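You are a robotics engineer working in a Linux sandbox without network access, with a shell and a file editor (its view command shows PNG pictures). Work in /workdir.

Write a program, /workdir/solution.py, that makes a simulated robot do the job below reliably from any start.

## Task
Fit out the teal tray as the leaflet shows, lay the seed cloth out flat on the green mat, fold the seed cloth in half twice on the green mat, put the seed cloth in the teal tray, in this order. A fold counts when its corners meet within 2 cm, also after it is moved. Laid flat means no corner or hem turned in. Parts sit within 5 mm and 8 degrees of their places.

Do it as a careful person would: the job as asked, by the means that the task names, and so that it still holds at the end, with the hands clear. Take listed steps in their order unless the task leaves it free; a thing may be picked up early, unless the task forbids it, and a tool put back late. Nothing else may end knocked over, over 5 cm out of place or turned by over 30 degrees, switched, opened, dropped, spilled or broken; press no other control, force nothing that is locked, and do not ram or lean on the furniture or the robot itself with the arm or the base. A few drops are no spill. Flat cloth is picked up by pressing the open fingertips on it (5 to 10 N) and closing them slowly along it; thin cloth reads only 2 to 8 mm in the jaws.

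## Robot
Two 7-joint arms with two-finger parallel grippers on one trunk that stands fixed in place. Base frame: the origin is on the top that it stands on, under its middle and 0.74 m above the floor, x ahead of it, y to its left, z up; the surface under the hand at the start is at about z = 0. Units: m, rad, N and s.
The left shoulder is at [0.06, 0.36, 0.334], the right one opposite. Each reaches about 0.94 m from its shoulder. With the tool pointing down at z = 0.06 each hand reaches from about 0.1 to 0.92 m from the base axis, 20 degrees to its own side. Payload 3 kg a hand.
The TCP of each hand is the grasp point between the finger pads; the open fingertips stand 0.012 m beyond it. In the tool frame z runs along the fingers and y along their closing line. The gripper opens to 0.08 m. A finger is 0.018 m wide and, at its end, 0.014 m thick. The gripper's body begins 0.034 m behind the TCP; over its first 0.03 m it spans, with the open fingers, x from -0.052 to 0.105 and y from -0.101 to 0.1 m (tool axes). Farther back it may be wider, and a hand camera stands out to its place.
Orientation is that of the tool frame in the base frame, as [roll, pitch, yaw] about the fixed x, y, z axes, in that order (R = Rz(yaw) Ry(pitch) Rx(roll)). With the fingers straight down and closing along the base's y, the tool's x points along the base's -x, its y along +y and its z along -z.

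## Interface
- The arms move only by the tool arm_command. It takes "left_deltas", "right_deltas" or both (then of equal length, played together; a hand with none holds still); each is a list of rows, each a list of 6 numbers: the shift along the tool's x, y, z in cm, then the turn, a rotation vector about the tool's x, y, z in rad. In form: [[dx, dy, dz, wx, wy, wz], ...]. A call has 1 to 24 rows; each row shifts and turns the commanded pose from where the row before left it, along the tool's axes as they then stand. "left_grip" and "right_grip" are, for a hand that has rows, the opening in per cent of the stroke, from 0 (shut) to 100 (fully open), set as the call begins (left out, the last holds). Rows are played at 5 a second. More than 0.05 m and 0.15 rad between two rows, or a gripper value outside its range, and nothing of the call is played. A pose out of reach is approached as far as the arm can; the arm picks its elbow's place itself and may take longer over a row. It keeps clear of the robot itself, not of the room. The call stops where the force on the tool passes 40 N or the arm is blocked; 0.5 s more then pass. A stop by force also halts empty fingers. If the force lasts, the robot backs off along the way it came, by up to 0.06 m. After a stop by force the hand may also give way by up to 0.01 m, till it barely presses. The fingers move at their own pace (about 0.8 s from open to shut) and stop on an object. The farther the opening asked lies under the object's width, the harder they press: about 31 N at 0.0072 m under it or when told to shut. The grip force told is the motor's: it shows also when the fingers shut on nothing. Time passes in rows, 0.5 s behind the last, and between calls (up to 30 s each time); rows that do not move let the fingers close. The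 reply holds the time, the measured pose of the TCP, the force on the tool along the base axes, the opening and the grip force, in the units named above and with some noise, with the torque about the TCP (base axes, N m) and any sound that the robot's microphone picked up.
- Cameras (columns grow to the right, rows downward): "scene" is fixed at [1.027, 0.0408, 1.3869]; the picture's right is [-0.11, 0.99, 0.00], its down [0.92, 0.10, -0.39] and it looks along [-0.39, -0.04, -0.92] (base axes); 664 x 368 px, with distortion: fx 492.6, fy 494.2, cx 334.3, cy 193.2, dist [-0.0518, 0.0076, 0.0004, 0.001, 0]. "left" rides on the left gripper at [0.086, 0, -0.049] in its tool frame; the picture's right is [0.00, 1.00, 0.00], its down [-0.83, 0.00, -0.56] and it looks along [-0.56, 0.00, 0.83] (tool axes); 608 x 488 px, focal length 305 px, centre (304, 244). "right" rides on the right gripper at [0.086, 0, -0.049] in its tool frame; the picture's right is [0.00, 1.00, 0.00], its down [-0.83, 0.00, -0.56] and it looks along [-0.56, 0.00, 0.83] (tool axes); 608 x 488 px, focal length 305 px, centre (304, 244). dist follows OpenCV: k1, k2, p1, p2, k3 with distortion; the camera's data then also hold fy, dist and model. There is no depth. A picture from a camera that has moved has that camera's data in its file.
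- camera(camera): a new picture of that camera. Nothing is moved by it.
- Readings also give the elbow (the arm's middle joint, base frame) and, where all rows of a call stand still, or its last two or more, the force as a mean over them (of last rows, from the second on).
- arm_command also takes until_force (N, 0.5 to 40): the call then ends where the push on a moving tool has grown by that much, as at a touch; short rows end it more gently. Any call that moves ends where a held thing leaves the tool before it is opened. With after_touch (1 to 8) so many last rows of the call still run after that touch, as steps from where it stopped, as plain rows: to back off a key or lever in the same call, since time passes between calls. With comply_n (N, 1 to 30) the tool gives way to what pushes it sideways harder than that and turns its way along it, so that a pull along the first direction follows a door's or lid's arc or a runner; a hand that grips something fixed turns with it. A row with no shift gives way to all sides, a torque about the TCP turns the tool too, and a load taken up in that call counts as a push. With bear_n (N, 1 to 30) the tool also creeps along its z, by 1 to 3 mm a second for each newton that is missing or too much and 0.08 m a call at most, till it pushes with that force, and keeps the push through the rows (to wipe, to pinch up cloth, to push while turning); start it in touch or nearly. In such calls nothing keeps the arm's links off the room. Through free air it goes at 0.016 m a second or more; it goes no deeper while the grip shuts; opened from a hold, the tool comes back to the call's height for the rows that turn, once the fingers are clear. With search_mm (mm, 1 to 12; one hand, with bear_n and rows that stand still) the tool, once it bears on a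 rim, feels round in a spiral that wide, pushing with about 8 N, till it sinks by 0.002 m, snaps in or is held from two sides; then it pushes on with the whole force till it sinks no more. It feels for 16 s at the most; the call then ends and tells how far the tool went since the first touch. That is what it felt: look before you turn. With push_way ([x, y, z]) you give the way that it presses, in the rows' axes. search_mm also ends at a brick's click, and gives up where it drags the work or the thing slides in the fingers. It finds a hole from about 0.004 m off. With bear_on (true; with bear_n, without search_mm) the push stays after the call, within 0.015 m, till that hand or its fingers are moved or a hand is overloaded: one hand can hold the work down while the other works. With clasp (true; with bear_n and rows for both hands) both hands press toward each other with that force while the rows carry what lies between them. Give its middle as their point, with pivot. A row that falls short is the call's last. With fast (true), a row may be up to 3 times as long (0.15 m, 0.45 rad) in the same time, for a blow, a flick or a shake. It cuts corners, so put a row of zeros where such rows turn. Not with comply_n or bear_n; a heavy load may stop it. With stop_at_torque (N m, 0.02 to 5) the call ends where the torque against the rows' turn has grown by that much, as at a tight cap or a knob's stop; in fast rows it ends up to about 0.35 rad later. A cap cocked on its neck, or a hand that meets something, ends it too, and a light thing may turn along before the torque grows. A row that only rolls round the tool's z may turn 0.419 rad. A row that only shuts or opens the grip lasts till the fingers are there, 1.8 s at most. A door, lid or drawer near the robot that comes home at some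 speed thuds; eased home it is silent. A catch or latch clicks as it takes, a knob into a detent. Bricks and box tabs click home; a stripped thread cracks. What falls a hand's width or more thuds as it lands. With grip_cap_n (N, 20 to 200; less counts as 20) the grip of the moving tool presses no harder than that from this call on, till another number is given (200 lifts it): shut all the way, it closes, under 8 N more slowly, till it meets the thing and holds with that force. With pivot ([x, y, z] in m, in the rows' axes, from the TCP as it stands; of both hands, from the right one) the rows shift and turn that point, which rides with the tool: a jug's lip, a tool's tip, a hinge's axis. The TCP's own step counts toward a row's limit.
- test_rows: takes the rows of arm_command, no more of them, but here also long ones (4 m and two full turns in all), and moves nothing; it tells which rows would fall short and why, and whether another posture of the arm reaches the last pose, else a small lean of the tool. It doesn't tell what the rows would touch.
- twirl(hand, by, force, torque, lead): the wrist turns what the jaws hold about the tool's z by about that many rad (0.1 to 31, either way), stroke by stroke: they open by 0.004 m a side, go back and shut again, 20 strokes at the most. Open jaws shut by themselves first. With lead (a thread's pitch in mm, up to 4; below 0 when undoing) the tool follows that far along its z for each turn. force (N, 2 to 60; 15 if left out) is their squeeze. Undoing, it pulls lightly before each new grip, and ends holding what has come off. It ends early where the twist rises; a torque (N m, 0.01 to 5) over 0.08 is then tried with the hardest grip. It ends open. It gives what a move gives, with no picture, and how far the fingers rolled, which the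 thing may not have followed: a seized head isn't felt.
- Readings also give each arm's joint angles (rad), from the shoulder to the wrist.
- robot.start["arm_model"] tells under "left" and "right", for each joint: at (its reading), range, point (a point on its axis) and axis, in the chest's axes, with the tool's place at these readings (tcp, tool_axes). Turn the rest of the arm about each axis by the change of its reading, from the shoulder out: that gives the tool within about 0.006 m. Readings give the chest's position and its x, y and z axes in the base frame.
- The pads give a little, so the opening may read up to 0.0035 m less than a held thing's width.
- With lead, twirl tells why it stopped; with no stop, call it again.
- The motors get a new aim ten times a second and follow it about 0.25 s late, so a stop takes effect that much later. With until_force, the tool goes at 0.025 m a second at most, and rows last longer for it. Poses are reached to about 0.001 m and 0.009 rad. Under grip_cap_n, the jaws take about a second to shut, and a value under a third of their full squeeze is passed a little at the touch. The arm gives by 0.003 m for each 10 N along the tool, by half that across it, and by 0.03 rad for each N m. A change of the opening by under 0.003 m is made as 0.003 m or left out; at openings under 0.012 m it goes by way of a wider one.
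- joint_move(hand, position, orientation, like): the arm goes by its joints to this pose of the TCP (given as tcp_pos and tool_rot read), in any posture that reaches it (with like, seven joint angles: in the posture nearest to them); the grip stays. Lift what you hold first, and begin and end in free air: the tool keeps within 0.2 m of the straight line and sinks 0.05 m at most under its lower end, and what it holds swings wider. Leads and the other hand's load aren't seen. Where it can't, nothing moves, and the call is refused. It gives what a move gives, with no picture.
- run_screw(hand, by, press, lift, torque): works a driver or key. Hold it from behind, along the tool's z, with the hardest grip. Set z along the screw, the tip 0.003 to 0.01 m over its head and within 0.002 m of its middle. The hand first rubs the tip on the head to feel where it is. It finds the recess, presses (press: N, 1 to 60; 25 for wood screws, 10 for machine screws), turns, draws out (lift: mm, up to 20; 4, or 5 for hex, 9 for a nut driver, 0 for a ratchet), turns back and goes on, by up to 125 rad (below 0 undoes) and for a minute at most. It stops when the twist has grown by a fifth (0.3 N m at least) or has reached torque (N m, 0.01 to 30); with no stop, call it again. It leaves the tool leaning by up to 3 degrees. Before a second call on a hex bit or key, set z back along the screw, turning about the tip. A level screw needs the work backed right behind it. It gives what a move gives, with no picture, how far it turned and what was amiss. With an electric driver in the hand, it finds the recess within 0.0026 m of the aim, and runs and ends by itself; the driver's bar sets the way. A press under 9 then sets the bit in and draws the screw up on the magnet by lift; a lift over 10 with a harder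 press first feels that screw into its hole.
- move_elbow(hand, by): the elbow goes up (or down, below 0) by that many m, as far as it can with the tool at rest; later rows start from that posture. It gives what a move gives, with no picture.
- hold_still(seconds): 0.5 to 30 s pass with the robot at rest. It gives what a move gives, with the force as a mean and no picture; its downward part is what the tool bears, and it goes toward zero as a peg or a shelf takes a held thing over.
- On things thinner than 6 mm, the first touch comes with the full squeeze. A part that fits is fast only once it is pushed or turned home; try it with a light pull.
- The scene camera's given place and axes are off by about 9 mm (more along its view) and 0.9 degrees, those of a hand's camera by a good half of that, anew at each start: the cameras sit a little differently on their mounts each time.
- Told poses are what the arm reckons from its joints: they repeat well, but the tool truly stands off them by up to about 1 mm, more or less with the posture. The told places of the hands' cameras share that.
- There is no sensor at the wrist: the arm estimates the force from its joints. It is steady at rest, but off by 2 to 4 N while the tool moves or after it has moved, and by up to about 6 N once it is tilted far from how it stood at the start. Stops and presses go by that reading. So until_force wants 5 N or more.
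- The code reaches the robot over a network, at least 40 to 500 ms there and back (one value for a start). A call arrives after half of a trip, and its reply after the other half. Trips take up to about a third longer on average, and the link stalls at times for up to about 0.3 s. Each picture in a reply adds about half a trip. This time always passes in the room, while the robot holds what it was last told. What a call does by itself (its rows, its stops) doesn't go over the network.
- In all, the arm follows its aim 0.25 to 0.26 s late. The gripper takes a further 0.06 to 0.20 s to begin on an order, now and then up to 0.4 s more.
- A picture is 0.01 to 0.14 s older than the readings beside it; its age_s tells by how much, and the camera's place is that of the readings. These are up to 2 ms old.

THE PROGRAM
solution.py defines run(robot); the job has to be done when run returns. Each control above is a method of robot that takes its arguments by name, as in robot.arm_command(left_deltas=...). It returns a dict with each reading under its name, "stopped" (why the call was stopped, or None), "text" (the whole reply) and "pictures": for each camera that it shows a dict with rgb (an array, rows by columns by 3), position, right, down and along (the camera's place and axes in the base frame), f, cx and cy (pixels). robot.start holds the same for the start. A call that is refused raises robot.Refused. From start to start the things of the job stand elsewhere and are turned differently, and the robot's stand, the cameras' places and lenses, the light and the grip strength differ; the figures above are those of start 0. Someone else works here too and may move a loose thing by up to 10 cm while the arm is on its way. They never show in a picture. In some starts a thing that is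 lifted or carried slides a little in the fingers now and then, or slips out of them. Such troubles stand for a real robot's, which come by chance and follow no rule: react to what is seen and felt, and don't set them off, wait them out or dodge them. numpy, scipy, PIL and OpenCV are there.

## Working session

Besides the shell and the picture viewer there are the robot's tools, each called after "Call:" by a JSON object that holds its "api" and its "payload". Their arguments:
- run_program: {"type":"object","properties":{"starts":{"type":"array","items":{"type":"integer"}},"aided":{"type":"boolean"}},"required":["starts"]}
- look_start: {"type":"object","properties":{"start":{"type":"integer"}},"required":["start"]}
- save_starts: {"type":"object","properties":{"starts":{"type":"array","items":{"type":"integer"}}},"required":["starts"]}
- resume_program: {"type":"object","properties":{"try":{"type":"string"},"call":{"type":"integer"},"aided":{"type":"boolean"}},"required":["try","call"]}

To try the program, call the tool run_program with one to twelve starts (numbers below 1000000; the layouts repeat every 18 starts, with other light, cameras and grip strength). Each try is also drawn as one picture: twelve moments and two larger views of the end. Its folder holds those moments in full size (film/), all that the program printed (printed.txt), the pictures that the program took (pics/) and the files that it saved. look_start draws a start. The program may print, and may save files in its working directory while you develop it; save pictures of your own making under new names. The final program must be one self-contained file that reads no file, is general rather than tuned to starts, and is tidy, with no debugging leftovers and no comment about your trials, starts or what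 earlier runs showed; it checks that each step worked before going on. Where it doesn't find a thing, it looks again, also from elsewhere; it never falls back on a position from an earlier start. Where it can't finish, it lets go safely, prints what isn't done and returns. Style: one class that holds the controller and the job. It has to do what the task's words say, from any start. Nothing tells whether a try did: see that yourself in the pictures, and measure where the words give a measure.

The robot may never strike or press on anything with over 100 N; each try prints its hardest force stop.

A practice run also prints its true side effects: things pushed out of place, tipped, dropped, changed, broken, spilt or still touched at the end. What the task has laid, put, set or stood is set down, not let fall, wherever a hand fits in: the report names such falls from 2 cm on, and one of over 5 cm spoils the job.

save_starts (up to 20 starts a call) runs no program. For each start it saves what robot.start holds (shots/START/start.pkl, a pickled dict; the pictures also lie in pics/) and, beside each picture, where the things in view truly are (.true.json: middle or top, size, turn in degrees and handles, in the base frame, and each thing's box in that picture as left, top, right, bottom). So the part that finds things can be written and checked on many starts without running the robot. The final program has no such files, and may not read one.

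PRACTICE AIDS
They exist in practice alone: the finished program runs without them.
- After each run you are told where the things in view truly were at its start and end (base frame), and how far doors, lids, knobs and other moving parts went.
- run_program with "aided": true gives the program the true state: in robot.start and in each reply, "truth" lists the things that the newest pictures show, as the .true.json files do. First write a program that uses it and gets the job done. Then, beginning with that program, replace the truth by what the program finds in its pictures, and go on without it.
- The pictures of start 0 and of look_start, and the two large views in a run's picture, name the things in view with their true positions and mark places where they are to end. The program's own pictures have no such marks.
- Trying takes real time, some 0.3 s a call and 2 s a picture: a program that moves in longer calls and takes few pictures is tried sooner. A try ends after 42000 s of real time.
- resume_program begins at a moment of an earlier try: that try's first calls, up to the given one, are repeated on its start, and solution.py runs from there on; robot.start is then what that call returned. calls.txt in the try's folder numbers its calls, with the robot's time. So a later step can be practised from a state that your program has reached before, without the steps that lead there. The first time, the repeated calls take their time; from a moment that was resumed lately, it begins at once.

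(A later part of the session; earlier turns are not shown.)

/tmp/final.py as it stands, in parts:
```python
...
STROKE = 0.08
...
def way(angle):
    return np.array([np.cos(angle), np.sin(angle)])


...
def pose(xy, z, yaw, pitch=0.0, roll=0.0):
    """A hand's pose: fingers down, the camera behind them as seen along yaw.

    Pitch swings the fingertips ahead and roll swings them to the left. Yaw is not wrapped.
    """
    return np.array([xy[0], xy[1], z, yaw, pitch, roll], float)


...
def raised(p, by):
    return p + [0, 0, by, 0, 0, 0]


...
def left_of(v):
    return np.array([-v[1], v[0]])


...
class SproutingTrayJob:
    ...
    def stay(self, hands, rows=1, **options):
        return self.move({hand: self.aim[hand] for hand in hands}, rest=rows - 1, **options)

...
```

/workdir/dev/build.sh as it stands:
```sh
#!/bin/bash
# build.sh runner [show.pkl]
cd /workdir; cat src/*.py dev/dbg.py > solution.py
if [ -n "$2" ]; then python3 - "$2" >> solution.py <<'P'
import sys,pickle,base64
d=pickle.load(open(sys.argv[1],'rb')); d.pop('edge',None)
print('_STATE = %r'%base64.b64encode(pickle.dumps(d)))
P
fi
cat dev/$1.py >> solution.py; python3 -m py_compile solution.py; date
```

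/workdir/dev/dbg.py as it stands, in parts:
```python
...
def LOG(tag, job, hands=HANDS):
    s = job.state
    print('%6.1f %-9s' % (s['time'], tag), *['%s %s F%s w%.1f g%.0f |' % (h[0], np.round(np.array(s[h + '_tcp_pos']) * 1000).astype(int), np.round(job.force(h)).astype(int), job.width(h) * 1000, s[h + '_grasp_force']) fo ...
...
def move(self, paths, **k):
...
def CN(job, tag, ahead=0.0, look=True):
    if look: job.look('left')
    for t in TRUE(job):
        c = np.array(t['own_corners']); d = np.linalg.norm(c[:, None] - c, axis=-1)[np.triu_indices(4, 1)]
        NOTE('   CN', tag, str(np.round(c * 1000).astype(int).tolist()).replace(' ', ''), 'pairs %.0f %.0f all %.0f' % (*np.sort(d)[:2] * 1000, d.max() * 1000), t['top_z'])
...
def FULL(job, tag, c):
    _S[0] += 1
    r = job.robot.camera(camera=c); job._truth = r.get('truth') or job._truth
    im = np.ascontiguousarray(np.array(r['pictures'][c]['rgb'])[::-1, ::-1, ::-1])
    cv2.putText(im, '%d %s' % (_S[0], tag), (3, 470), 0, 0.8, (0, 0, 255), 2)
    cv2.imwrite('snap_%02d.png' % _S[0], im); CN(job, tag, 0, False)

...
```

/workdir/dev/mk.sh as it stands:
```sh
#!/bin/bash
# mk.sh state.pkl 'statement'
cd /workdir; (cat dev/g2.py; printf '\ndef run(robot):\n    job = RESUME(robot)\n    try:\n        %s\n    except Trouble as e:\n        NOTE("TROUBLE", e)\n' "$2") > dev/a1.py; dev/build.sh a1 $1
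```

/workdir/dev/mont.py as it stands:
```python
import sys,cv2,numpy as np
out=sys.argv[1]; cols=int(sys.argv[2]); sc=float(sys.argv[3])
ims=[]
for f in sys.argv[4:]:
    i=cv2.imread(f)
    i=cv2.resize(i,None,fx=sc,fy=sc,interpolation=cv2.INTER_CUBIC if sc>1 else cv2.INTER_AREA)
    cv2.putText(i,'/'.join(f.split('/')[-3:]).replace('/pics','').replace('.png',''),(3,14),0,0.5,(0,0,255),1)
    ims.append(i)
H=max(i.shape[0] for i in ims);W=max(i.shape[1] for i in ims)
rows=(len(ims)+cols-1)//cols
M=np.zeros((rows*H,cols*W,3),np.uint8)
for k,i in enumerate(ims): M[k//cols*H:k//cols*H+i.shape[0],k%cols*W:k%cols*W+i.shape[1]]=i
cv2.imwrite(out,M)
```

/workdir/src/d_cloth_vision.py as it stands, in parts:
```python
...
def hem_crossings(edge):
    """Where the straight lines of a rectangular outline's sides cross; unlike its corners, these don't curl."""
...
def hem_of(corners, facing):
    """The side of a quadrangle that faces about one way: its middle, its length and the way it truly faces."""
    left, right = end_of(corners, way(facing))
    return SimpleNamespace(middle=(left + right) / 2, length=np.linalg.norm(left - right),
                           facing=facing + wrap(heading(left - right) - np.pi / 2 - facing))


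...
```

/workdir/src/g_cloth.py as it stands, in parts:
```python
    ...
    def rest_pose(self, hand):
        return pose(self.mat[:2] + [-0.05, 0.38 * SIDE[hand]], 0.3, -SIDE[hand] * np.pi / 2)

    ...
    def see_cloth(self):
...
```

```bash
cd /workdir && cat dev/dbg.py dev/r_twice.py dev/r_cloth.py dev/g2.py dev/callof.py dev/t_att.py
```

```text
import pickle, time
_T0 = time.time()
_N = [0]
def LOG(tag, job, hands=HANDS):
    s = job.state
    print('%6.1f %-9s' % (s['time'], tag), *['%s %s F%s w%.1f g%.0f |' % (h[0], np.round(np.array(s[h + '_tcp_pos']) * 1000).astype(int), np.round(job.force(h)).astype(int), job.width(h) * 1000, s[h + '_grasp_force']) for h in hands], (s['stopped'] or '')[:110], 'rt%d' % (time.time() - _T0), file=open('log.txt', 'a'))
FRESH_STARTS = 3
def NOTE(*a, **k):
    print(*a, file=open('log.txt', 'a'), **k)
_move = SproutingTrayJob.move
def move(self, paths, **k):
    goal = {h: np.atleast_2d(p)[-1].copy() for h, p in paths.items()}
    r = _move(self, paths, **k)
    for h in paths:
        if self.state[h + '_elbow'][0] < -0.035: NOTE('ELBOW', h, self.state[h + '_elbow'], np.round(goal[h], 2))
    if r and 'limit' in r: NOTE('FORCE', k, self.state['text'][:900].replace('\n', ' | '))
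    for h in paths:
        off = np.linalg.norm((self.measured(h) - goal[h])[:3])
        if (r or off > 0.008) and 'until_force' not in k and 'bear_n' not in k:
            NOTE('%6.1f SHORT' % self.state['time'], h, np.round(goal[h], 3), 'off %.0f' % (off * 1000), np.round(self.state[h + '_joint angles'], 2), self.state[h + '_elbow'], (r or '')[:150], '||', ' '.join(l for l in self.state['text'].split('\n') if not l.startswith(('left_','right_','time','chest')))[:400])
    return r
SproutingTrayJob.move = move
_unw = SproutingTrayJob.unwind
def unwind(self):
    e = {h: np.array(self.state[h + '_joint angles']) for h in HANDS}
    _unw(self)
    for h in HANDS:
        if abs(e[h][2]) > 0.55: NOTE('   unwind', h, np.round(e[h], 2), np.round(self.state[h + '_joint angles'], 2), np.round(1000 * (self.measured(h) - self.aim[h])))
SproutingTrayJob.unwind = unwind
_look = SproutingTrayJob.look
def look(self, hand):
    cam = self.robot.camera
    class R:
        def camera(_, camera):
            r = cam(camera=camera); self._truth = r.get('truth'); return r
    robot, self.robot = self.robot, R()
    try: v = _look(self, hand)
    finally: self.robot = robot
    self._views = getattr(self, '_views', [])[-3:] + [v]
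    return v
SproutingTrayJob.look = look
def TRUE(job, name='seed cloth'):
    return [t for t in (getattr(job, '_truth', None) or []) if t['name'] == name]
def SHOW(job, edge, poses={}, text='', dy=0):
    _N[0] += 1
    lo = job.mat[:2] - [0.23, 0.25 - dy]
    grid = table_grid(lo, job.mat[:2] + [0.23, 0.25 + dy], 0.001)
    a, b = [sample(v.rgb, project(v, at(grid, 0.002))) for v in job._views[-2:]]
    im = np.clip(np.where(grid[..., 1:] > job.mat[1], a, b), 0, 255).astype(np.uint8)
    px = lambda p: (int(round((p[1] - lo[1]) * 1000)), int(round((p[0] - lo[0]) * 1000)))
    if edge is not None:
        for p in edge[::2]: cv2.circle(im, px(p), 0, (0, 0, 255), -1)
        for t in cloth_tips(edge):
            cv2.putText(im, '%d %.1f' % (t.angle, t.corner), px(t.point), 0, 0.4, (0, 0, 160), 1)
        text += ' area %.2f' % (area_of(edge) / CLOTH ** 2)
        sh = shape_of(edge); NOTE('   shape', np.round(sh.lengths * 1000), np.round(sh.angles), np.round([1000 * d for d, _ in sh.dents]))
    for h, p in poses.items():
        d = tool_axes(p)[:2, 1] * 0.022
        cv2.line(im, px(p[:2] - d), px(p[:2] + d), (255, 0, 0) if h == 'left' else (255, 0, 255), 2)
        cv2.line(im, px(p[:2]), px(p[:2] + tool_axes(p)[:2, 0] * 0.05), (255, 0, 0) if h == 'left' else (255, 0, 255), 1)
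    tr = TRUE(job)
    for t in tr:
        for k, c in enumerate(t['own_corners']): cv2.circle(im, px(c), 4, (255, 120, 0), 2)
        text += ' open %.2f' % t['lies_open']
        c = np.array(t['own_corners'])
        NOTE('   corners', np.round(c * 1000).astype(int).tolist(), 'sides', np.round(np.linalg.norm(c - np.roll(c, 1, 0), axis=1) * 1000), t['lies_open'], t['top_z'])
    cv2.putText(im, '%d %s' % (_N[0], text), (3, 452), 0, 0.7, (255, 255, 0), 2)
    cv2.imwrite('show_%02d.png' % _N[0], im[..., ::-1])
    pickle.dump(dict(edge=edge, truth=tr, mat=job.mat, leaflet=job.leaflet, gains=job.gains, mounts=job.mounts, tray=job.tray, board=job.board, laths=job.laths, label=job.label, poses=poses, aim=job.aim), open('show_%02d.pkl' % _N[0], 'wb'))
    NOTE('show', _N[0], text)
def RESUME(robot):
    import base64
    d = pickle.loads(base64.b64decode(_STATE))
    job = SproutingTrayJob.__new__(SproutingTrayJob)
    st = robot.hold_still(seconds=0.5)
    job.__init__(SimpleNamespace(start=st)); job.robot = robot
    for k in ('mat', 'leaflet', 'gains', 'mounts', 'tray', 'aim', 'board', 'laths', 'label'):
        if k in d: setattr(job, k, d[k])
    job.aim = {h: job.measured(h) for h in HANDS}
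    job._truth = d['truth']
    if job.tray is not None and len(job.tray) == 3: job.tray = pose(job.tray, 0.0155, job.tray[2])
    return job
_S = [0]
def SNAP(job, tag, cams=HANDS):
    _S[0] += 1
    ims = []
    for c in cams:
        r = job.robot.camera(camera=c)
        if r.get('truth'): job._truth = r['truth']
        im = np.array(r['pictures'][c]['rgb'])
        im = im[130:450, 104:504] if c != 'scene' else cv2.resize(im, (577, 320))
        ims.append(im)
    im = np.ascontiguousarray(np.hstack(ims)[..., ::-1])
    cv2.putText(im, '%d %s' % (_S[0], tag), (3, 310), 0, 0.6, (0, 0, 255), 2)
    cv2.imwrite('snap_%02d.png' % _S[0], im)
    for t in TRUE(job): NOTE('   snap', _S[0], tag, np.round(np.array(t['own_corners']) * 1000).astype(int).tolist(), t['lies_open'], t['top_z'])
def CORNERS(job):
    return np.array(TRUE(job)[0]['own_corners'])[:, :2]
def TRUE_TRAY(job):
    for st in (job._truth or []), (job.robot.start.get('truth') or []):
        for t in st:
            if t['name'] == 'teal tray' and 'centre' in t:
                yaw = np.radians(t['yaw'] - 90); job.tray = pose(np.array(t['centre'][:2]) + 0.007 * way(yaw), 0.0155, yaw); return
def TRAYERR(job):
    tt = [t for t in TRUE(job, 'teal tray') if 'top' in t]
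    NOTE('   tray', np.round(job.tray[:2] * 1000, 1), '%.1f' % np.degrees(job.tray[3]), *[(t['top'], t['yaw']) for t in tt])
def PARTS(job):
    NOTE('%6.1f round' % job.state['time'], 'board', None if job.board is None else np.round(job.board[:4], 3), 'rt%d' % (time.time() - _T0))
    if job.tray is not None: TRAYERR(job)
    for l in job.laths: NOTE('     lath', np.round(l[:3] * 1000), np.round(np.degrees(l[3:])), None if job.tray is None else slot_of(l, job.tray))
def CN(job, tag, ahead=0.0, look=True):
    if look: job.look('left')
    for t in TRUE(job):
        c = np.array(t['own_corners']); d = np.linalg.norm(c[:, None] - c, axis=-1)[np.triu_indices(4, 1)]
        NOTE('   CN', tag, str(np.round(c * 1000).astype(int).tolist()).replace(' ', ''), 'pairs %.0f %.0f all %.0f' % (*np.sort(d)[:2] * 1000, d.max() * 1000), t['top_z'])
_C = [0]
def CORNERVIEW(job, hand, edge, z):
    _C[0] += 1
    c = four_corners(edge); corner = c[np.argmax(c @ way(-np.pi / 4))]
    t = hem_of(c, 0.0).facing; P = corner + 0.028 * way(t + 0.75 * np.pi)
    job.move({OTHER[hand]: job.rest_pose(OTHER[hand])})
    views = []
    for p in (pose(P, z + 0.07, t + (np.pi if hand == 'right' else -np.pi)), camera_pose(P, z + 0.14, t + (np.pi if hand == 'right' else -np.pi), -0.59), pose(P, z + 0.07, min(t, 0.1 if hand == 'left' else 1) + np.pi / 2)):
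        job.move({hand: [pose(job.aim[hand], 0.2, *job.aim[hand][3:]), pose(p, 0.2, *p[3:]), p]}, rest=1)
        views.append(job.look(hand))
    job.move({hand: pose(job.aim[hand], 0.2, 0.0)})
    for v in views: v.rgb = v.rgb.astype(np.float16)
    pickle.dump(dict(views=[vars(v) for v in views], edge=edge, z=z, truth=TRUE(job), corner=corner, t=t), open('corner_%02d.pkl' % _C[0], 'wb'))
    cv2.imwrite('corner_%02d.png' % _C[0], np.clip(np.hstack([v.rgb[100:420, 124:484] for v in views]), 0, 255).astype(np.uint8)[..., ::-1])
def FULL(job, tag, c):
    _S[0] += 1
    r = job.robot.camera(camera=c); job._truth = r.get('truth') or job._truth
    im = np.ascontiguousarray(np.array(r['pictures'][c]['rgb'])[::-1, ::-1, ::-1])
    cv2.putText(im, '%d %s' % (_S[0], tag), (3, 470), 0, 0.8, (0, 0, 255), 2)
    cv2.imwrite('snap_%02d.png' % _S[0], im); CN(job, tag, 0, False)

def HEMV(job, tag, c='right'):
    _S[0] += 1
    r = job.robot.camera(camera=c); job._truth = r.get('truth') or job._truth
    im = cv2.resize(np.ascontiguousarray(np.array(r['pictures'][c]['rgb'])[::-1, ::-1, ::-1][30:335, 114:494]), (608, 488))
    cv2.putText(im, '%d %s w%.1f' % (_S[0], tag, 1000 * job.width(c)), (3, 470), 0, 1.0, (0, 0, 255), 2)
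    cv2.imwrite('snap_%02d.png' % _S[0], im); CN(job, tag, 0, False)

_hc = SproutingTrayJob.handle_cloth
def handle_cloth(self):
    _hc(self); NOTE('ROUND DONE'); self.unfold(); NOTE('UNFOLDED'); _hc(self); NOTE('ROUND DONE')
SproutingTrayJob.handle_cloth = handle_cloth

def _parts(self):
    self.look_round()
    self.label = None if self.board is None else beside(self.board, HOLDER, BOARD[2] + PLATE_HEIGHT)
SproutingTrayJob.fit_laths = _parts
SproutingTrayJob.fit_label = lambda self: None

def VIEW(job, tag):
    _S[0] += 1
    r = job.robot.camera(camera='right'); job._truth = r.get('truth') or job._truth
    im = np.ascontiguousarray(np.array(r['pictures']['right']['rgb'])[::-1, ::-1, ::-1][50:300, 160:455])
    cv2.putText(im, '%d %s' % (_S[0], tag), (3, 240), 0, 0.6, (0, 0, 255), 2)
    cv2.imwrite('snap_%02d.png' % _S[0], im); CN(job, tag, 0, False)
def STOW(self, path, watch=True, step=0.015):
    def in_tray(x, y, z, yaw, roll=0.0, pitch=0.0):
        return beside(self.tray, (x, y), z) + [0, 0, 0, yaw, pitch, roll]
    if watch: self.move({'right': pose(self.tray[:2] + [0.2, -0.3], 0.2, 2.1, 0.2)})
    CN(self, 'taken')
    if watch:
        for p in path:
            self.carry({'left': in_tray(*p)}, step=step); VIEW(self, 'w')
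    else:
        self.carry({'left': [in_tray(*p) for p in path]}, step=step, rest=1)
    self.let_go(['left'])
    edge = self.see_cloth_in_tray()
    CN(self, 'END', 0, False); self._views = self._views[-1:] * 2; SHOW(self, edge, {}, 'end', 0.25)
    NOTE('   in tray', is_folded(edge, 2), np.round(1000 * (hem_crossings(edge) - self.tray[:2]) @ turned(self.tray[3])[:2, :2]).tolist())
import sys,re
# call number of the look after fold 1, and the show file after it
for d in sys.argv[1:]:
    L=open('runs/'+d+'/log.txt').read().split('\n'); i=next(k for k,l in enumerate(L) if 'CN FOLDED' in l)
    t=float(next(l for l in L[i:] if ' pressed ' in l).split()[0]); sh=next(l for l in L[i:] if l.startswith('show')).split()[1]
    c=[l.split() for l in open('runs/'+d+'/calls.txt') if 'camera' in l and float(l.split()[1])<t]
    print(d,c[-1][0],'show',sh)
"""one line per fold attempt"""
import sys,glob,re,numpy as np
for d in sorted(glob.glob('/workdir/runs/%s_start*'%sys.argv[1])):
    L=open(d+'/log.txt').read().split('\n'); out=''; flat=None; n=0
    for k,l in enumerate(L):
        if l.startswith('show') and 'FLAT' in l: flat=(l.split()[1],L[k-1]); n+=1
        if l.startswith('   skew'):
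            c=np.array(eval(re.search(r'\[\[.*\]\]',flat[1]).group(0))); m=c[:,:2].mean(0)
            o=[np.argmax((c[:,:2]-m)@w) for w in ((1,1),(1,-1),(-1,-1),(-1,1))]; c=c[o]
            s=np.linalg.norm((c-np.roll(c,-1,0))[:,:2],axis=1).round().astype(int)
            out='%s s%-2s n%d z%s L%d sk%5s'%(d.split('start')[1],flat[0],n,str(c[:,2].tolist()).replace(' ',''),s.min(),l.split()[1]); n=0; f=0
        if not out:
            if l.startswith('TROUBLE') and flat: print('   ',l[:70])
            continue
        if l.startswith(('   CN FOLDED','   CN END')):
            c=np.array(eval(re.search(r'\[\[.*\]\]',l).group(0)))[o]; f+=1
            P=lambda v:'(%d,%d)'%tuple(v[:2])
            if f==1: out+=' F1 '+P(c[0]-c[3])+P(c[1]-c[2])
            elif f==2: out+=' F2 '+''.join(P(c[j]-c[1]) for j in (2,3,0))+' '+l.split()[-2]
            else: out+=' END '+l.split()[-2]
        if l.startswith('   CN MISSED'): out+=' miss'
        if l.startswith('   blunt'): out+=' b%.0f'%float(l.split()[1])
        if l.startswith(('TROUBLE','ROUND DONE')) or k==len(L)-1: print(out,l[8:34] if l.startswith('T') else 'OK'); out=''
```

```bash
cd /workdir && python3 dev/t_att.py 129; cat dev/t_cut.py; ls runs | tail -30; nproc
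```

```text
72 s5  n1 z[7,2,10,7] L304 sk -5.6 F1 (1,-4)(0,-3) F2 (6,4)(7,1)(0,-1) 14 b4 END 9 b5 OK
72 s14 n1 z[1,5,12,11] L307 sk -5.0 F1 (-1,-7)(1,1) F2 (11,6)(13,6)(6,8) 14 b6 END 14 b12 the cloth did not stay fol
72 s30 n1 z[1,1,6,8] L306 sk -4.6 F1 (-1,-7)(-4,-3) F2 (4,1)(14,5)(7,5) 16 b7 END 15 b9 OK
73 s19 n2 z[1,1,11,8] L312 sk  1.4 F1 (0,2)(2,3) F2 (13,2)(13,4)(10,0) 16 b4 END 11 b3 OK
73 s53 n2 z[2,1,10,10] L310 sk  2.9 F1 (1,2)(0,5) F2 (12,-5)(51,32)(21,2) 60 a fold did not come out sq
73 s64 n1 z[1,1,9,12] L305 sk  4.8 F1 (1,-1)(3,2) F2 (3,-4)(40,29)(4,-5) 50 a fold did not come out sq
73 s75 n1 z[4,1,10,12] L309 sk  4.8 F1 (1,2)(0,7) F2 (18,-5)(54,30)(26,7) 62 a fold did not come out sq
74 s9  n2 z[1,1,4,9] L305 sk  5.0 F1 (1,6)(-1,5) F2 (15,0)(15,8)(13,0) 19 b5 END 15 b5 OK
74 s24 n2 z[1,1,5,11] L308 sk -3.2 F1 (2,-3)(-1,-2) a hand could not get to it
74 s34 n1 z[1,11,4,9] L304 sk -5.7 F1 (-3,5)(14,15) F2 (29,10)(65,53)(22,8) 84 a fold did not come out sq
74 s73 n4 z[3,1,16,16] L306 sk  3.1 F1 (2,2)(0,6) F2 (10,-4)(21,11)(20,7) 25 b12 the cloth's corners do not
75 s9  n2 z[1,1,13,1] L310 sk -5.6 F1 (1,-6)(0,-6) F2 (2,1)(8,3)(2,1) 11 b4 END 12 b5 OK
75 s17 n1 z[1,1,12,14] L306 sk -0.8 F1 (2,-2)(1,3) F2 (8,-4)(7,-6)(1,-9) 10 b3 END 8 b5 OK
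76 s22 n1 z[1,13,16,13] L304 sk  6.3 F1 (1,2)(-4,9) F2 (17,2)(17,9)(8,1) 19 b5 END 20 b10 OK
76 s38 n2 z[1,1,11,12] L312 sk  2.9 F1 (2,3)(0,6) F2 (17,2)(19,10)(17,5) 21 b4 END 22 b11 OK
77 s11 n1 z[1,4,10,11] L306 sk  1.0 F1 (0,-2)(-1,-1) F2 (12,6)(15,10)(9,11) 18 b7 END 18 b12 the cloth did not stay fol
77 s31 n2 z[3,1,11,10] L311 sk  7.2 F1 (2,-1)(2,6) F2 (13,1)(16,4)(9,-3) 17 b3 END 14 b5 OK
77 s52 n1 z[1,1,13,10] L308 sk 12.0 F1 (0,4)(1,8) F2 (15,2)(15,4)(11,-3) 16 b1 END 13 b4 OK
78 s7  n1 z[1,12,12,13] L308 sk -3.1 F1 (2,-6)(-4,7) F2 (4,-2)(4,-5)(2,-7) 8 b2 END 7 b2 OK
78 s33 n1 z[1,1,12,1] L309 sk  7.2 F1 (3,4)(0,3) F2 (13,2)(12,9)(8,1) 17 b4 END 15 b6 OK
79 s6  n1 z[1,6,11,12] L305 sk  1.1 F1 (1,4)(0,6) F2 (18,-1)(20,7)(15,0) 21 b5 END 23 b10 OK
79 s23 n1 z[2,1,14,10] L310 sk -6.5 F1 (1,-6)(0,-2) F2 (7,6)(8,2)(3,1) 9 b6 END 20 b10 OK
80 s14 n1 z[1,1,10,13] L308 sk  4.5 F1 (-1,-1)(-1,3) F2 (4,-4)(6,-2)(2,-4) 7 b3 END 6 b3 OK
80 s32 n2 z[1,2,16,8] L308 sk -6.9 F1 (3,-6)(0,-4) F2 (9,3)(22,7)(13,6) 23 b8 the cloth's corners do not
80 s41 n1 z[1,4,3,1] L308 sk -0.8 F1 (-2,0)(-3,6) F2 (24,7)(25,12)(21,12) 29 b8 END 25 b11 OK
81 s17 n1 z[1,1,12,8] L310 sk -2.1 F1 (1,-4)(1,-3) F2 (9,6)(9,4)(4,4) 11 b7 END 22 b12 the cloth did not stay fol
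81 s33 n2 z[4,10,6,1] L310 sk  5.1 F1 (-5,7)(-2,8) miss a fold did not come out sq
81 s43 n1 z[4,9,8,1] L304 sk  5.0 F1 (-1,6)(-10,8) F2 (34,5)(75,63)(57,23) 99 a fold did not come out sq
82 s18 n1 z[1,2,2,1] L304 sk-13.7 F1 (0,-10)(0,-6) F2 (7,6)(7,2)(-16,-2) 25 b4 END 21 b5 OK
83 s11 n1 z[1,1,11,12] L311 sk  6.3 F1 (0,3)(1,7) F2 (14,1)(15,5)(12,2) 16 b4 END 15 b4 OK
83 s22 n2 z[1,8,1,1] L305 sk  2.1 F1 (1,-1)(0,2) F2 (5,-1)(-22,-33)(-24,-34) 44 a fold did not come out sq
83 s36 n1 z[2,1,13,6] L311 sk -4.5 F1 (1,-5)(-1,-1) a hand could not get to it
83 s44 n1 z[6,1,16,22] L303 sk -2.6 F1 (2,-4)(-4,0) a hand could not get to it
import sys,glob,re,pickle; sys.path.insert(0,'/workdir')
from solution import *
rows=[]
for d in sorted(sum([glob.glob('runs/%s_*'%r) for r in sys.argv[1:]],[]),key=lambda s:int(s.split('start')[1])):
    out=''
    for l in open(d+'/log.txt'):
        m=re.match(r'show (\d+) (take|end)',l)
        if not m: continue
        s=pickle.load(open(d+'/show_%02d.pkl'%int(m[1]),'rb')); e=s['edge']
        if e is None: continue
        if m[2]=='take': out=''
        c=np.array(s['truth'][0]['own_corners']); X=hem_crossings(e); k=np.argmax(X@way(-np.pi/4)); u=unit(X[k]-X.mean(0))
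        cut=X[k]@u-(e@u).max(); L=1000*np.linalg.norm(np.roll(X-np.roll(X,1,0),-k,0),axis=1); sp=1000*np.linalg.norm(c[:,None]-c,axis=-1).max()
        out+=' | %2.0f z%2.0f cut %2.0f RFLB %3.0f %3.0f %3.0f %3.0f top %2.0f'%(sp,1000*np.ptp(c[:,2]),1000*cut,*L,1000*s['truth'][0]['top_z'])
        if m[2]=='end': rows.append((sp,d.split('start')[1]+' '+m[1].ljust(2)+out))
for _,r in sorted(rows): print(r)
123_start64
123_start65
123_start66
123_start67
123_start68
123_start69
123_start70
123_start71
124_start60
124_start62
124_start64
124_start68
124_start70
124_start71
125_start70
126_start70
127_start70
128_start70
129_start72
129_start73
129_start74
129_start75
129_start76
129_start77
129_start78
129_start79
129_start80
129_start81
129_start82
129_start83
2
```

```bash
cd /workdir && for s in 79 74; do echo == $s; grep -n -E "CN |^show|laid" runs/129_start$s/log.txt | sed -n 1,60p | awk '/FLAT/{f=1} f' | head -22 | cut -c1-170; done; grep -n camera runs/129_start79/calls.txt | sed -n 18,60p | cut -c1-60 | paste - - -
```

```text
== 79
161:show 6 FLAT 0.3 area 0.99 open 0.97
165:show 7 fold area 0.99 open 0.97
169:   CN pinched [[392,-264,11],[395,46,11],[670,53,1],[665,-262,5]] pairs 273 275 all 422 0.027
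170:   CN up [[750,-250,-44],[752,59,-40],[765,63,-42],[770,-246,-41]] pairs 14 21 all 313 0.113
171:   CN laid [[621,-254,1],[620,62,1],[621,66,2],[621,-247,9]] pairs 4 11 all 320 0.025
172:   CN FOLDED [[621,-253,1],[620,62,1],[621,66,2],[621,-247,9]] pairs 4 10 all 319 0.009
176:show 8 fold area 0.51 open 0.49
180:   CN astride [[596,-234,1],[590,42,1],[590,46,2],[596,-228,9]] pairs 4 10 all 280 0.075
182:   CN pinched [[606,-216,1],[594,30,1],[595,33,2],[608,-204,9]] pairs 3 15 all 249 0.075
183:   CN turned [[600,-180,36],[615,-169,33],[627,-162,38],[591,-179,56]] pairs 15 19 all 44 0.193
184: 896.2 laid      l [533 -37  28] F[2 1 0] w3.2 g41 | r [ 540 -154   26] F[ 0  1 -2] w4.0 g41 |  rt1465
185:   CN laid [[662,-190,1],[664,-182,2],[658,-190,3],[644,-188,1]] pairs 4 8 all 21 0.046
187:   CN FOLDED [[662,-190,1],[664,-182,2],[659,-189,3],[644,-189,1]] pairs 4 8 all 21 0.017
193:show 9 take area 0.26 open 0.26
197:   CN taken [[661,-180,1],[662,-172,2],[658,-178,3],[642,-182,1]] pairs 4 7 all 22 0.041
199:   CN near [[591,-104,1],[597,-99,2],[591,-101,3],[575,-94,1]] pairs 4 6 all 23 0.069
201:   CN stowed [[589,161,17],[591,170,17],[589,167,19],[573,156,18]] pairs 4 6 all 23 0.064
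203:   CN END [[588,161,17],[591,170,17],[587,167,19],[573,156,18]] pairs 5 6 all 23 0.038
206:show 10 end area 0.25 open 0.25
218:show 11  area 0.38 open 0.39
225:show 12  area 0.39 open 0.41
231:1116.4 laid      l [466  68  18] F[2 2 1] w1.9 g41 | r [ 467 -261   17] F[ 1  0 -1] w2.9 g41 |  rt2062
== 74
138:show 5 FLAT 6.0 area 0.99 open 0.98
141:show 6  area 0.99 open 0.98
147: 568.5 laid      l [406 189  18] F[ 0  0 -2] w2.3 g41 | r [406 -78  18] F[2 2 5] w2.3 g41 |  rt859
151:show 7 V[open] area 0.96 open 0.94
158:show 8 sweep area 0.99 open 0.97
163:show 9 FLAT 2.5 area 0.99 open 0.98
167:show 10 fold area 0.99 open 0.98
171:   CN pinched [[389,-97,4],[398,212,9],[668,219,1],[665,-98,1]] pairs 270 276 all 422 0.027
172:   CN up [[757,-103,-43],[760,206,-41],[767,216,-39],[765,-99,-35]] pairs 12 12 all 319 0.113
173:   CN laid [[619,-105,1],[619,209,3],[620,215,3],[618,-101,7]] pairs 6 7 all 320 0.025
174:   CN FOLDED [[619,-105,1],[619,209,3],[620,215,3],[618,-100,7]] pairs 6 8 all 320 0.009
178:show 11 fold area 0.51 open 0.50
182:   CN astride [[592,-85,1],[591,189,3],[591,195,3],[591,-80,8]] pairs 6 9 all 280 0.074
184:   CN pinched [[602,-64,1],[595,176,3],[595,181,4],[602,-55,6]] pairs 5 10 all 245 0.074
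185:   CN turned [[604,-30,34],[620,-17,32],[630,-22,36],[603,-23,45]] pairs 12 13 all 28 0.194
186: 712.9 laid      l [532 114  27] F[2 2 0] w3.0 g41 | r [540  -3  27] F[0 0 0] w3.9 g41 |  rt1219
187:   CN laid [[662,-37,3],[663,-29,9],[660,-37,6],[647,-36,1]] pairs 4 9 all 19 0.045
189:   CN FOLDED [[664,-37,3],[664,-29,10],[662,-37,8],[649,-37,1]] pairs 5 8 all 19 0.016
195:show 12 take area 0.25 open 0.26
199:   CN taken [[661,-31,3],[662,-23,9],[659,-30,7],[646,-32,1]] pairs 5 8 all 20 0.046
201:   CN near [[598,37,3],[604,42,8],[597,38,7],[587,46,1]] pairs 4 8 all 19 0.069
203:   CN stowed [[615,307,21],[615,312,26],[615,309,27],[605,304,18]] pairs 3 6 all 15 0.064
59:59 111.2 s camera	60:60 111.8 s camera	62:62 115.2 s camera
63:63 115.7 s camera	65:65 119.3 s camera	66:66 119.9 s camera
70:70 137.3 s camera	87:87 172.4 s camera	98:98 191.4 s camera
100:100 194.2 s camera	102:102 198.0 s camera	110:110 211.4 s camera
111:111 212.0 s camera	113:113 215.5 s camera	114:114 216.1 s camera
116:116 219.6 s camera	117:117 220.1 s camera	122:122 238.0 s camera
141:141 275.9 s camera	149:149 289.2 s camera	151:151 291.9 s camera
153:153 295.4 s camera	161:161 308.6 s camera	162:162 309.2 s camera
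165:165 314.7 s camera	166:166 315.2 s camera	168:168 318.7 s camera
169:169 319.2 s camera	176:176 340.4 s camera	194:194 378.1 s camera
202:202 392.2 s camera	204:204 395.1 s camera	206:206 398.2 s camera
214:214 410.6 s camera	215:215 411.2 s camera	217:217 414.6 s camera
218:218 415.1 s camera	220:220 418.6 s camera	221:221 419.2 s camera
226:226 436.6 s camera	228:228 438.6 s camera	237:237 459.7 s camera
238:238 460.4 s camera		
```

```bash
cd /workdir && python3 dev/t_att.py 123; python3 dev/t_att.py 124; for d in runs/124_start*; do echo $d $(grep -E " laid " $d/log.txt | tail -1 | cut -c1-20) $(tail -1 $d/calls.txt | cut -c1-30); done; grep -E "CN FOLDED" runs/129_start*/log.txt | awk '{print $1,$(NF-1),$NF}' | awk '$2<100' | sed 's/runs.129_start//;s/.log.txt://' | paste - - - - - -
```

```text
60 s6  n1 z[1,11,10,1] L311 sk -0.8 F1 (-2,-4)(-2,1) F2 (7,-5)(7,-4)(4,-3) 9 b3 END 7 b2 OK
61 s9  n1 z[6,2,16,17] L294 sk  6.6 F1 (1,4)(-2,9) F2 (21,6)(21,9)(18,4) 23 b8 the cloth's corners do not
61 s13 n1 z[1,1,17,4] L299 sk -3.0 F1 (1,1)(1,1) F2 (3,-1)(4,0)(3,-2) 10 b2 END 9 b7 OK
62 s6  n1 z[1,1,4,12] L303 sk 10.1 F1 (0,2)(2,7) F2 (19,4)(20,9)(13,6) 22 b6 END 18 b7 OK
63 s13 n1 z[1,1,2,4] L298 sk -4.3 F1 (-3,-6)(3,-2) miss a fold did not come out sq
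63 s21 n1 z[9,7,4,16] L297 sk -8.4 F1 (0,-14)(-2,-3) F2 (10,4)(14,2)(-5,0) 22 b6 END 23 b8 OK
64 s9  n1 z[1,1,16,16] L294 sk  1.5 F1 (0,2)(0,4) F2 (11,-4)(13,0)(11,-1) 13 b4 END 12 b4 OK
65 s10 n1 z[2,1,1,17] L303 sk-14.4 F1 (0,-11)(-2,-3) F2 (11,5)(13,3)(-2,1) 16 b7 END 15 b11 OK
66 s19 n1 z[6,1,18,13] L294 sk  5.7 F1 (-1,6)(0,8) F2 (19,2)(16,1)(14,-3) 19 b1 END 12 b5 OK
67 s17 n1 z[12,1,1,12] L299 sk 11.2 F1 (-2,7)(0,6) F2 (23,6)(28,12)(27,9) 31 b9 the cloth's corners do not
67 s25 n1 z[3,13,3,1] L299 sk -3.9 F1 (3,-3)(0,1) F2 (6,4)(38,21)(24,15) 44 a fold did not come out sq
68 s5  n1 z[1,2,19,17] L290 sk -2.1 F1 (-1,-3)(2,-1) F2 (8,4)(7,2)(5,2) 9 b3 END 8 b4 OK
69 s6  n1 z[1,7,10,1] L303 sk -3.1 F1 (4,-9)(-3,-4) a fold did not come out sq
69 s22 n1 z[11,9,1,14] L303 sk  2.4 F1 (-2,-9)(2,-3) F2 (5,6)(11,6)(4,9) 25 b5 END 23 b3 OK
70 s5  n1 z[14,1,12,17] L296 sk 10.9 F1 (-9,-3)(-2,1) F2 (10,2)(13,0)(6,7) 20 b1 END 20 b4 OK
71 s6  n1 z[1,11,1,1] L302 sk  9.2 F1 (1,6)(-5,12) F2 (11,3)(9,3)(6,-4) 12 b3 END 12 b2 OK
runs/124_start60 CN laid [[688,-13 301 460.9 s camera
runs/124_start62 CN laid [[404,-14 257 386.7 s camera
runs/124_start64 CN laid [[691,-10 338 599.2 s camera
runs/124_start68 CN laid [[690,166 240 354.6 s camera
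runs/124_start70 CN laid [[407,-14 213 301.1 s camera
runs/124_start71 CN laid [[691,-10 705 1309.3 s joint_move
72 14 0.015	72 14 0.016	72 16 0.02	73 16 0.015	73 60 0.024	73 50 0.023
73 62 0.025	74 19 0.016	74 84 0.019	74 25 0.018	75 11 0.019	75 10 0.014
76 19 0.018	76 21 0.018	77 18 0.016	77 17 0.017	77 16 0.019	78 8 0.012
78 17 0.016	79 21 0.017	79 9 0.016	80 7 0.013	80 23 0.025	80 29 0.018
81 11 0.014	81 99 0.019	82 25 0.02	83 16 0.017	83 44 0.019	
```

```bash
cd /workdir && grep -E "CN |^show| laid|pressed" runs/123_start62/log.txt | tail -16 | cut -c1-150; grep camera runs/123_start62/calls.txt | tail -14 | paste - - - -; python3 dev/mont.py v/a.png 3 1 runs/123_start62/show_0[89].png runs/123_start62/snap_03.png
```

```text
   CN laid [[618,-154,7],[619,161,1],[620,163,2],[619,-147,11]] pairs 2 8 all 317 0.025
   CN FOLDED [[618,-154,7],[620,161,1],[620,163,2],[620,-147,11]] pairs 2 8 all 317 0.011
show 8 fold area 0.51 open 0.49
 770.2 pressed   l [477   4  17] F[ 0 -1  6] w43.9 g0 | r [ 458 -374  300] F[ 1 -2  0] w79.6 g0 |  rt1122
   CN astride [[591,-135,7],[593,139,1],[593,142,2],[592,-128,11]] pairs 3 8 all 277 0.074
   CN pinched [[605,-108,5],[597,128,1],[597,128,3],[607,-98,8]] pairs 2 11 all 236 0.074
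   CN turned [[619,-78,33],[631,-69,31],[637,-68,39],[603,-81,52]] pairs 10 15 all 39 0.193
 820.9 laid      l [532  64  28] F[1 0 0] w3.1 g44 | r [540 -54  27] F[0 1 0] w3.7 g44 |  rt1314
   CN laid [[665,-82,1],[666,-77,3],[659,-80,9],[647,-86,1]] pairs 5 10 all 21 0.046
   CN FOLDED [[666,-82,1],[667,-77,2],[660,-80,9],[647,-86,1]] pairs 5 10 all 22 0.017
show 9 take area 0.26 open 0.25
   CN taken [[664,-76,1],[665,-71,3],[658,-75,8],[645,-81,1]] pairs 5 9 all 22 0.045
   CN near [[591,-14,1],[595,-10,3],[587,-9,9],[574,-6,1]] pairs 6 10 all 21 0.065
   CN stowed [[626,267,16],[626,270,18],[621,268,22],[611,260,17]] pairs 4 7 all 18 0.062
   CN END [[626,266,16],[626,270,18],[620,268,22],[611,260,17]] pairs 4 7 all 18 0.035
show 10 end area 0.25 open 0.25
464 789.1 s camera	473 805.1 s camera	476 813.0 s camera	479 821.0 s camera
483 827.0 s camera	484 827.2 s camera	488 837.7 s camera	490 841.2 s camera
491 841.5 s camera	507 860.6 s camera	509 863.7 s camera	511 869.2 s camera
517 878.9 s camera	519 882.6 s camera		
```

View /workdir/v/a.png

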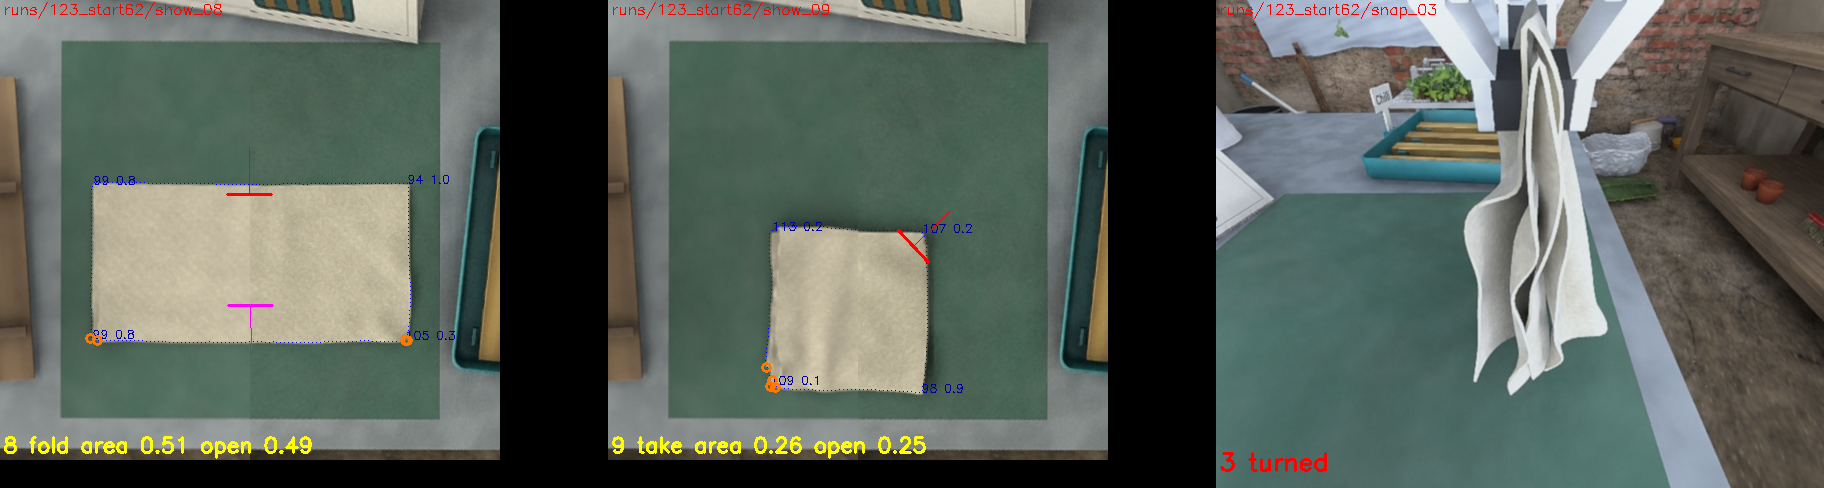

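```bash
cd /workdir && cat > dev/g2.py <<'E'

def SIDEV(self, tag, c):
    self.move({'right': [pose(self.aim['right'], 0.1, *self.aim['right'][3:]), pose(c + [0.05, -0.06], 0.1, np.pi / 2, 0.3), pose(c + [0.05, -0.06], 0.05, np.pi / 2, 0.5)]}, opening=STROKE, rest=1)
    FULL(self, tag, 'right')
    self.move({'right': raised(self.aim['right'], 0.06)})
def CREASE(self, path, opening=0.025, inset=0.03, force=0, side=True):
    edge = self.see_cloth(); CN(self, 'before', 0, False)
    spine = hem_of(hem_crossings(edge), np.pi)
    out = way(spine.facing); end = spine.middle + (spine.length / 2) * left_of(out)
    self.move({'left': self.rest_pose('left')})
    if side: SIDEV(self, 'before', end)
    P = [pose(end - inset * left_of(out) - d * out, z, spine.facing) for d, z in path]
    self.move({'right': [raised(P[0], 0.1), raised(P[0], 0.01)]}, opening=opening, rest=1)
    self.move({'right': P}, step=0.005, until_force=7); LOG('stroked', self, ['right']); CN(self, 'stroked')
    if force:
        self.stay(['right'], 6, bear_n=force); LOG('pressed', self, ['right']); CN(self, 'pressed')
    self.move({'right': raised(self.aim['right'], 0.05)}, step=0.02)
    if side: SIDEV(self, 'after', end)
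    else: CN(self, 'after')
E
dev/mk.sh runs/123_start62/show_09.pkl 'CREASE(job, [(0.035, 0.03), (0.0, 0.0225)], force=8)'
```

```text
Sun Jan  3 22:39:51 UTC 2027
```

Call:
{"api": "resume_program", "payload": {"try": "123_start62", "call": 484, "aided": true}}

```text
start 62: the program ran to its end; ended at 857 s after 18 calls; force stops 0; side effects: none; picture: runs/130_start62/film.png
truly, at the start (base frame, m): teal tray middle [0.53, 0.331, 0.016], turned 84.0 degrees; bamboo lath middle [0.58, -0.466, 0.016], turned 148.0 degrees; bamboo lath middle [0.547, -0.345, 0.022], turned 94.0 degrees; bamboo lath middle [0.543, -0.291, 0.022], turned 94.0 degrees; bamboo lath middle [0.599, -0.211, 0.016], turned 101.0 degrees; white seed label middle [0.374, -0.3, 0.049], turned 94.0 degrees; seed cloth middle [0.433, 0.049, 0.026], its own corners [[0.541, 0.042, 0.011], [0.457, 0.052, 0.002], [0.346, 0.091, 0.001], [0.447, 0.005, 0.024]], 15% lying open; green mat top [0.51, 0.005, 0.0], turned 90.0 degrees; teal tray top [0.537, 0.33, 0.016], turned 84.0 degrees; parts board middle [0.515, -0.32, 0.014], turned 94.0 degrees; leaflet middle [0.196, -0.021, 0.133], turned 81.0 degrees
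truly, at the end (base frame, m): teal tray middle [0.53, 0.333, 0.016], turned 84.0 degrees; bamboo lath middle [0.528, 0.256, 0.01], turned -96.0 degrees; bamboo lath middle [0.539, 0.36, 0.01], turned -96.0 degrees; bamboo lath middle [0.545, 0.411, 0.01], turned -96.0 degrees; bamboo lath middle [0.534, 0.308, 0.01], turned -96.0 degrees; white seed label middle [0.415, 0.347, 0.053], turned 84.0 degrees; seed cloth middle [0.589, -0.007, 0.004], its own corners [[0.666, -0.082, 0.001], [0.667, -0.077, 0.003], [0.655, -0.083, 0.009], [0.647, -0.086, 0.001]], 26% lying open; green mat top [0.51, 0.005, 0.0], turned 90.0 degrees; teal tray top [0.537, 0.333, 0.016], turned 84.0 degrees; parts board middle [0.515, -0.32, 0.014], turned 94.0 degrees; leaflet middle [0.196, -0.021, 0.133], turned 81.0 degrees
```

```bash
cd /workdir; cat runs/130_start62/log.txt | cut -c1-200; python3 dev/mont.py v/a.png 2 1.3 runs/130_start62/snap_0*.png
```

```text
   unwind left [-1.42  0.3   2.01  2.13 -0.34  1.2  -0.82] [ 0.36 -0.12  0.13  2.14 -0.03  1.15 -1.07] [-0. -0. -0. -2.  3. -3.]
   CN before [[666,-82,1],[667,-77,2],[660,-80,9],[647,-86,1]] pairs 5 10 all 22 0.017
   CN before [[666,-82,1],[667,-77,2],[660,-80,9],[647,-86,1]] pairs 5 10 all 22 0.017
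 848.2 stroked   r [506 -51  23] F[ 1 -1 -1] w25.2 g0 |  rt996
   CN stroked [[666,-82,1],[667,-77,3],[655,-83,8],[647,-86,1]] pairs 5 11 all 22 0.021
 850.2 pressed   r [506 -50  16] F[ 0 -1  6] w25.5 g1 |  rt1001
   CN pressed [[666,-82,1],[667,-77,3],[655,-83,9],[647,-86,1]] pairs 5 12 all 22 0.021
   CN after [[666,-82,1],[667,-77,3],[655,-83,9],[647,-86,1]] pairs 5 12 all 22 0.021
```

View /workdir/v/a.png

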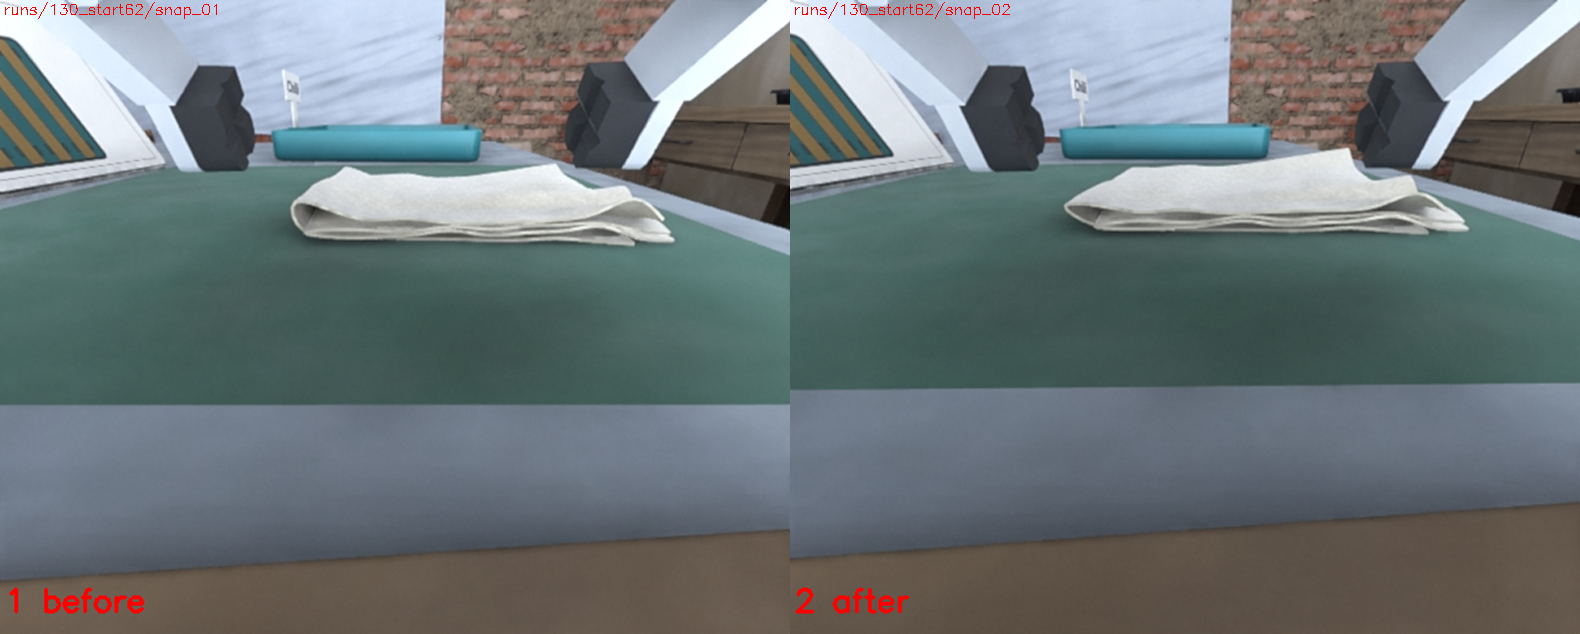

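```bash
cd /workdir && cat > dev/t_stow.py <<'E'
"""corner offsets from A through the stow, in the stack's own axes"""
import sys,glob,re,numpy as np
for d in sorted(sum([glob.glob('/workdir/runs/%s_start*'%r) for r in sys.argv[1:]],[])):
    L=open(d+'/log.txt').read().split('\n'); out=''
    for k,l in enumerate(L):
        if l.startswith('show') and ' take ' in l: out=d.split('runs/')[1]+' s'+l.split()[1]+' '+[x for x in L[:k] if 'CN FOLDED' in x][-1].split()[-2]
        if out and ' lifted ' in l: out+=' '+re.search(r'w[\d.]+',l)[0]
        if out and ' pressed ' in l: out+=' z'+re.search(r'(\d+)\] F',l)[1]
        if out and l.startswith('   CN'):
            out+=' %s %s'%(l.split()[1],l.split()[-2])
            if 'END' in l: print(out,l.split()[2]); out=''
E
python3 dev/t_stow.py 129; grep -E "CN " runs/129_start81/log.txt | sed -n 9,13p
```

```text
129_start72 s8 14 w4.0 taken 11 near 11 stowed 9 END 9 [[597,261,18],[600,267,22],[602,265,25],[595,263,27]]
129_start72 s17 14 w3.2 taken 15 near 15 stowed 15 END 14 [[582,243,19],[584,253,23],[593,251,20],[590,251,19]]
129_start72 s33 16 w3.6 taken 17 near 17 stowed 15 END 15 [[586,249,21],[589,260,26],[597,258,24],[591,255,20]]
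129_start73 s22 16 w3.4 taken 14 near 14 stowed 11 END 11 [[629,267,18],[628,265,26],[624,263,25],[620,264,18]]
129_start74 s12 19 w3.0 taken 20 near 19 stowed 15 END 15 [[615,307,22],[615,312,26],[615,310,27],[605,304,19]]
129_start75 s12 11 w3.1 taken 12 near 12 stowed 12 END 12 [[608,238,21],[610,242,27],[617,243,27],[612,242,21]]
129_start75 s20 10 w3.1 taken 9 near 10 stowed 8 END 8 [[615,242,18],[608,242,18],[609,238,21],[614,239,20]]
129_start76 s25 19 w3.4 taken 20 near 20 stowed 21 END 20 [[612,313,17],[613,320,18],[606,315,19],[599,306,18]]
129_start76 s41 21 w4.0 taken 21 near 20 stowed 22 END 22 [[604,310,21],[605,313,19],[603,303,18],[589,298,20]]
129_start77 s14 18 w4.0 taken 18 near 18 stowed 18 END 18 [[590,157,21],[587,152,22],[578,144,19],[582,159,24]]
129_start77 s34 17 w3.2 taken 16 near 16 stowed 14 END 14 [[573,142,31],[583,145,24],[581,144,21],[570,142,20]]
129_start77 s55 16 w3.4 taken 15 near 16 stowed 13 END 13 [[587,147,24],[592,153,23],[591,152,22],[580,149,20]]
129_start78 s10 8 w3.0 taken 7 near 7 stowed 6 END 7 [[628,263,23],[628,265,18],[633,265,19],[633,264,21]]
129_start78 s36 17 w5.7 taken 17 near 17 stowed 16 END 15 [[617,264,28],[619,270,27],[619,263,24],[610,259,23]]
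129_start79 s9 21 w3.4 taken 22 near 23 stowed 23 END 23 [[588,161,17],[591,170,17],[587,167,19],[573,156,18]]
129_start79 s26 9 w2.9 taken 10 near 9 stowed 20 END 20 [[592,159,21],[584,158,26],[582,146,24],[591,163,20]]
129_start80 s17 7 w3.2 taken 6 near 7 stowed 6 END 6 [[600,250,23],[605,250,21],[603,251,20],[599,250,19]]
129_start80 s44 29 w6.5 taken 29 near 29 stowed 25 END 25 [[613,255,18],[614,258,29],[611,259,31],[592,247,23]]
129_start81 s20 11 w3.2 taken 11 near 11 stowed 21 END 22 [[612,279,16],[612,291,23],[619,293,22],[617,300,20]]
129_start82 s21 25 w3.1 taken 25 near 25 stowed 20 END 21 [[620,308,25],[620,313,18],[616,307,18],[600,306,20]]
129_start83 s14 16 w4.2 taken 16 near 16 stowed 15 END 15 [[608,297,18],[610,299,20],[606,298,22],[596,295,18]]
   CN FOLDED [[652,-92,4],[656,-88,9],[661,-88,8],[661,-86,4]] pairs 4 5 all 11 0.014
   CN taken [[652,-86,2],[655,-81,7],[661,-81,6],[660,-79,3]] pairs 4 6 all 11 0.045
   CN near [[606,0,1],[612,2,6],[617,-1,4],[617,1,3]] pairs 2 6 all 11 0.064
   CN stowed [[613,280,15],[613,291,23],[619,293,22],[617,300,19]] pairs 6 8 all 21 0.059
   CN END [[612,279,16],[612,291,23],[619,293,22],[617,300,20]] pairs 7 8 all 22 0.054
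```

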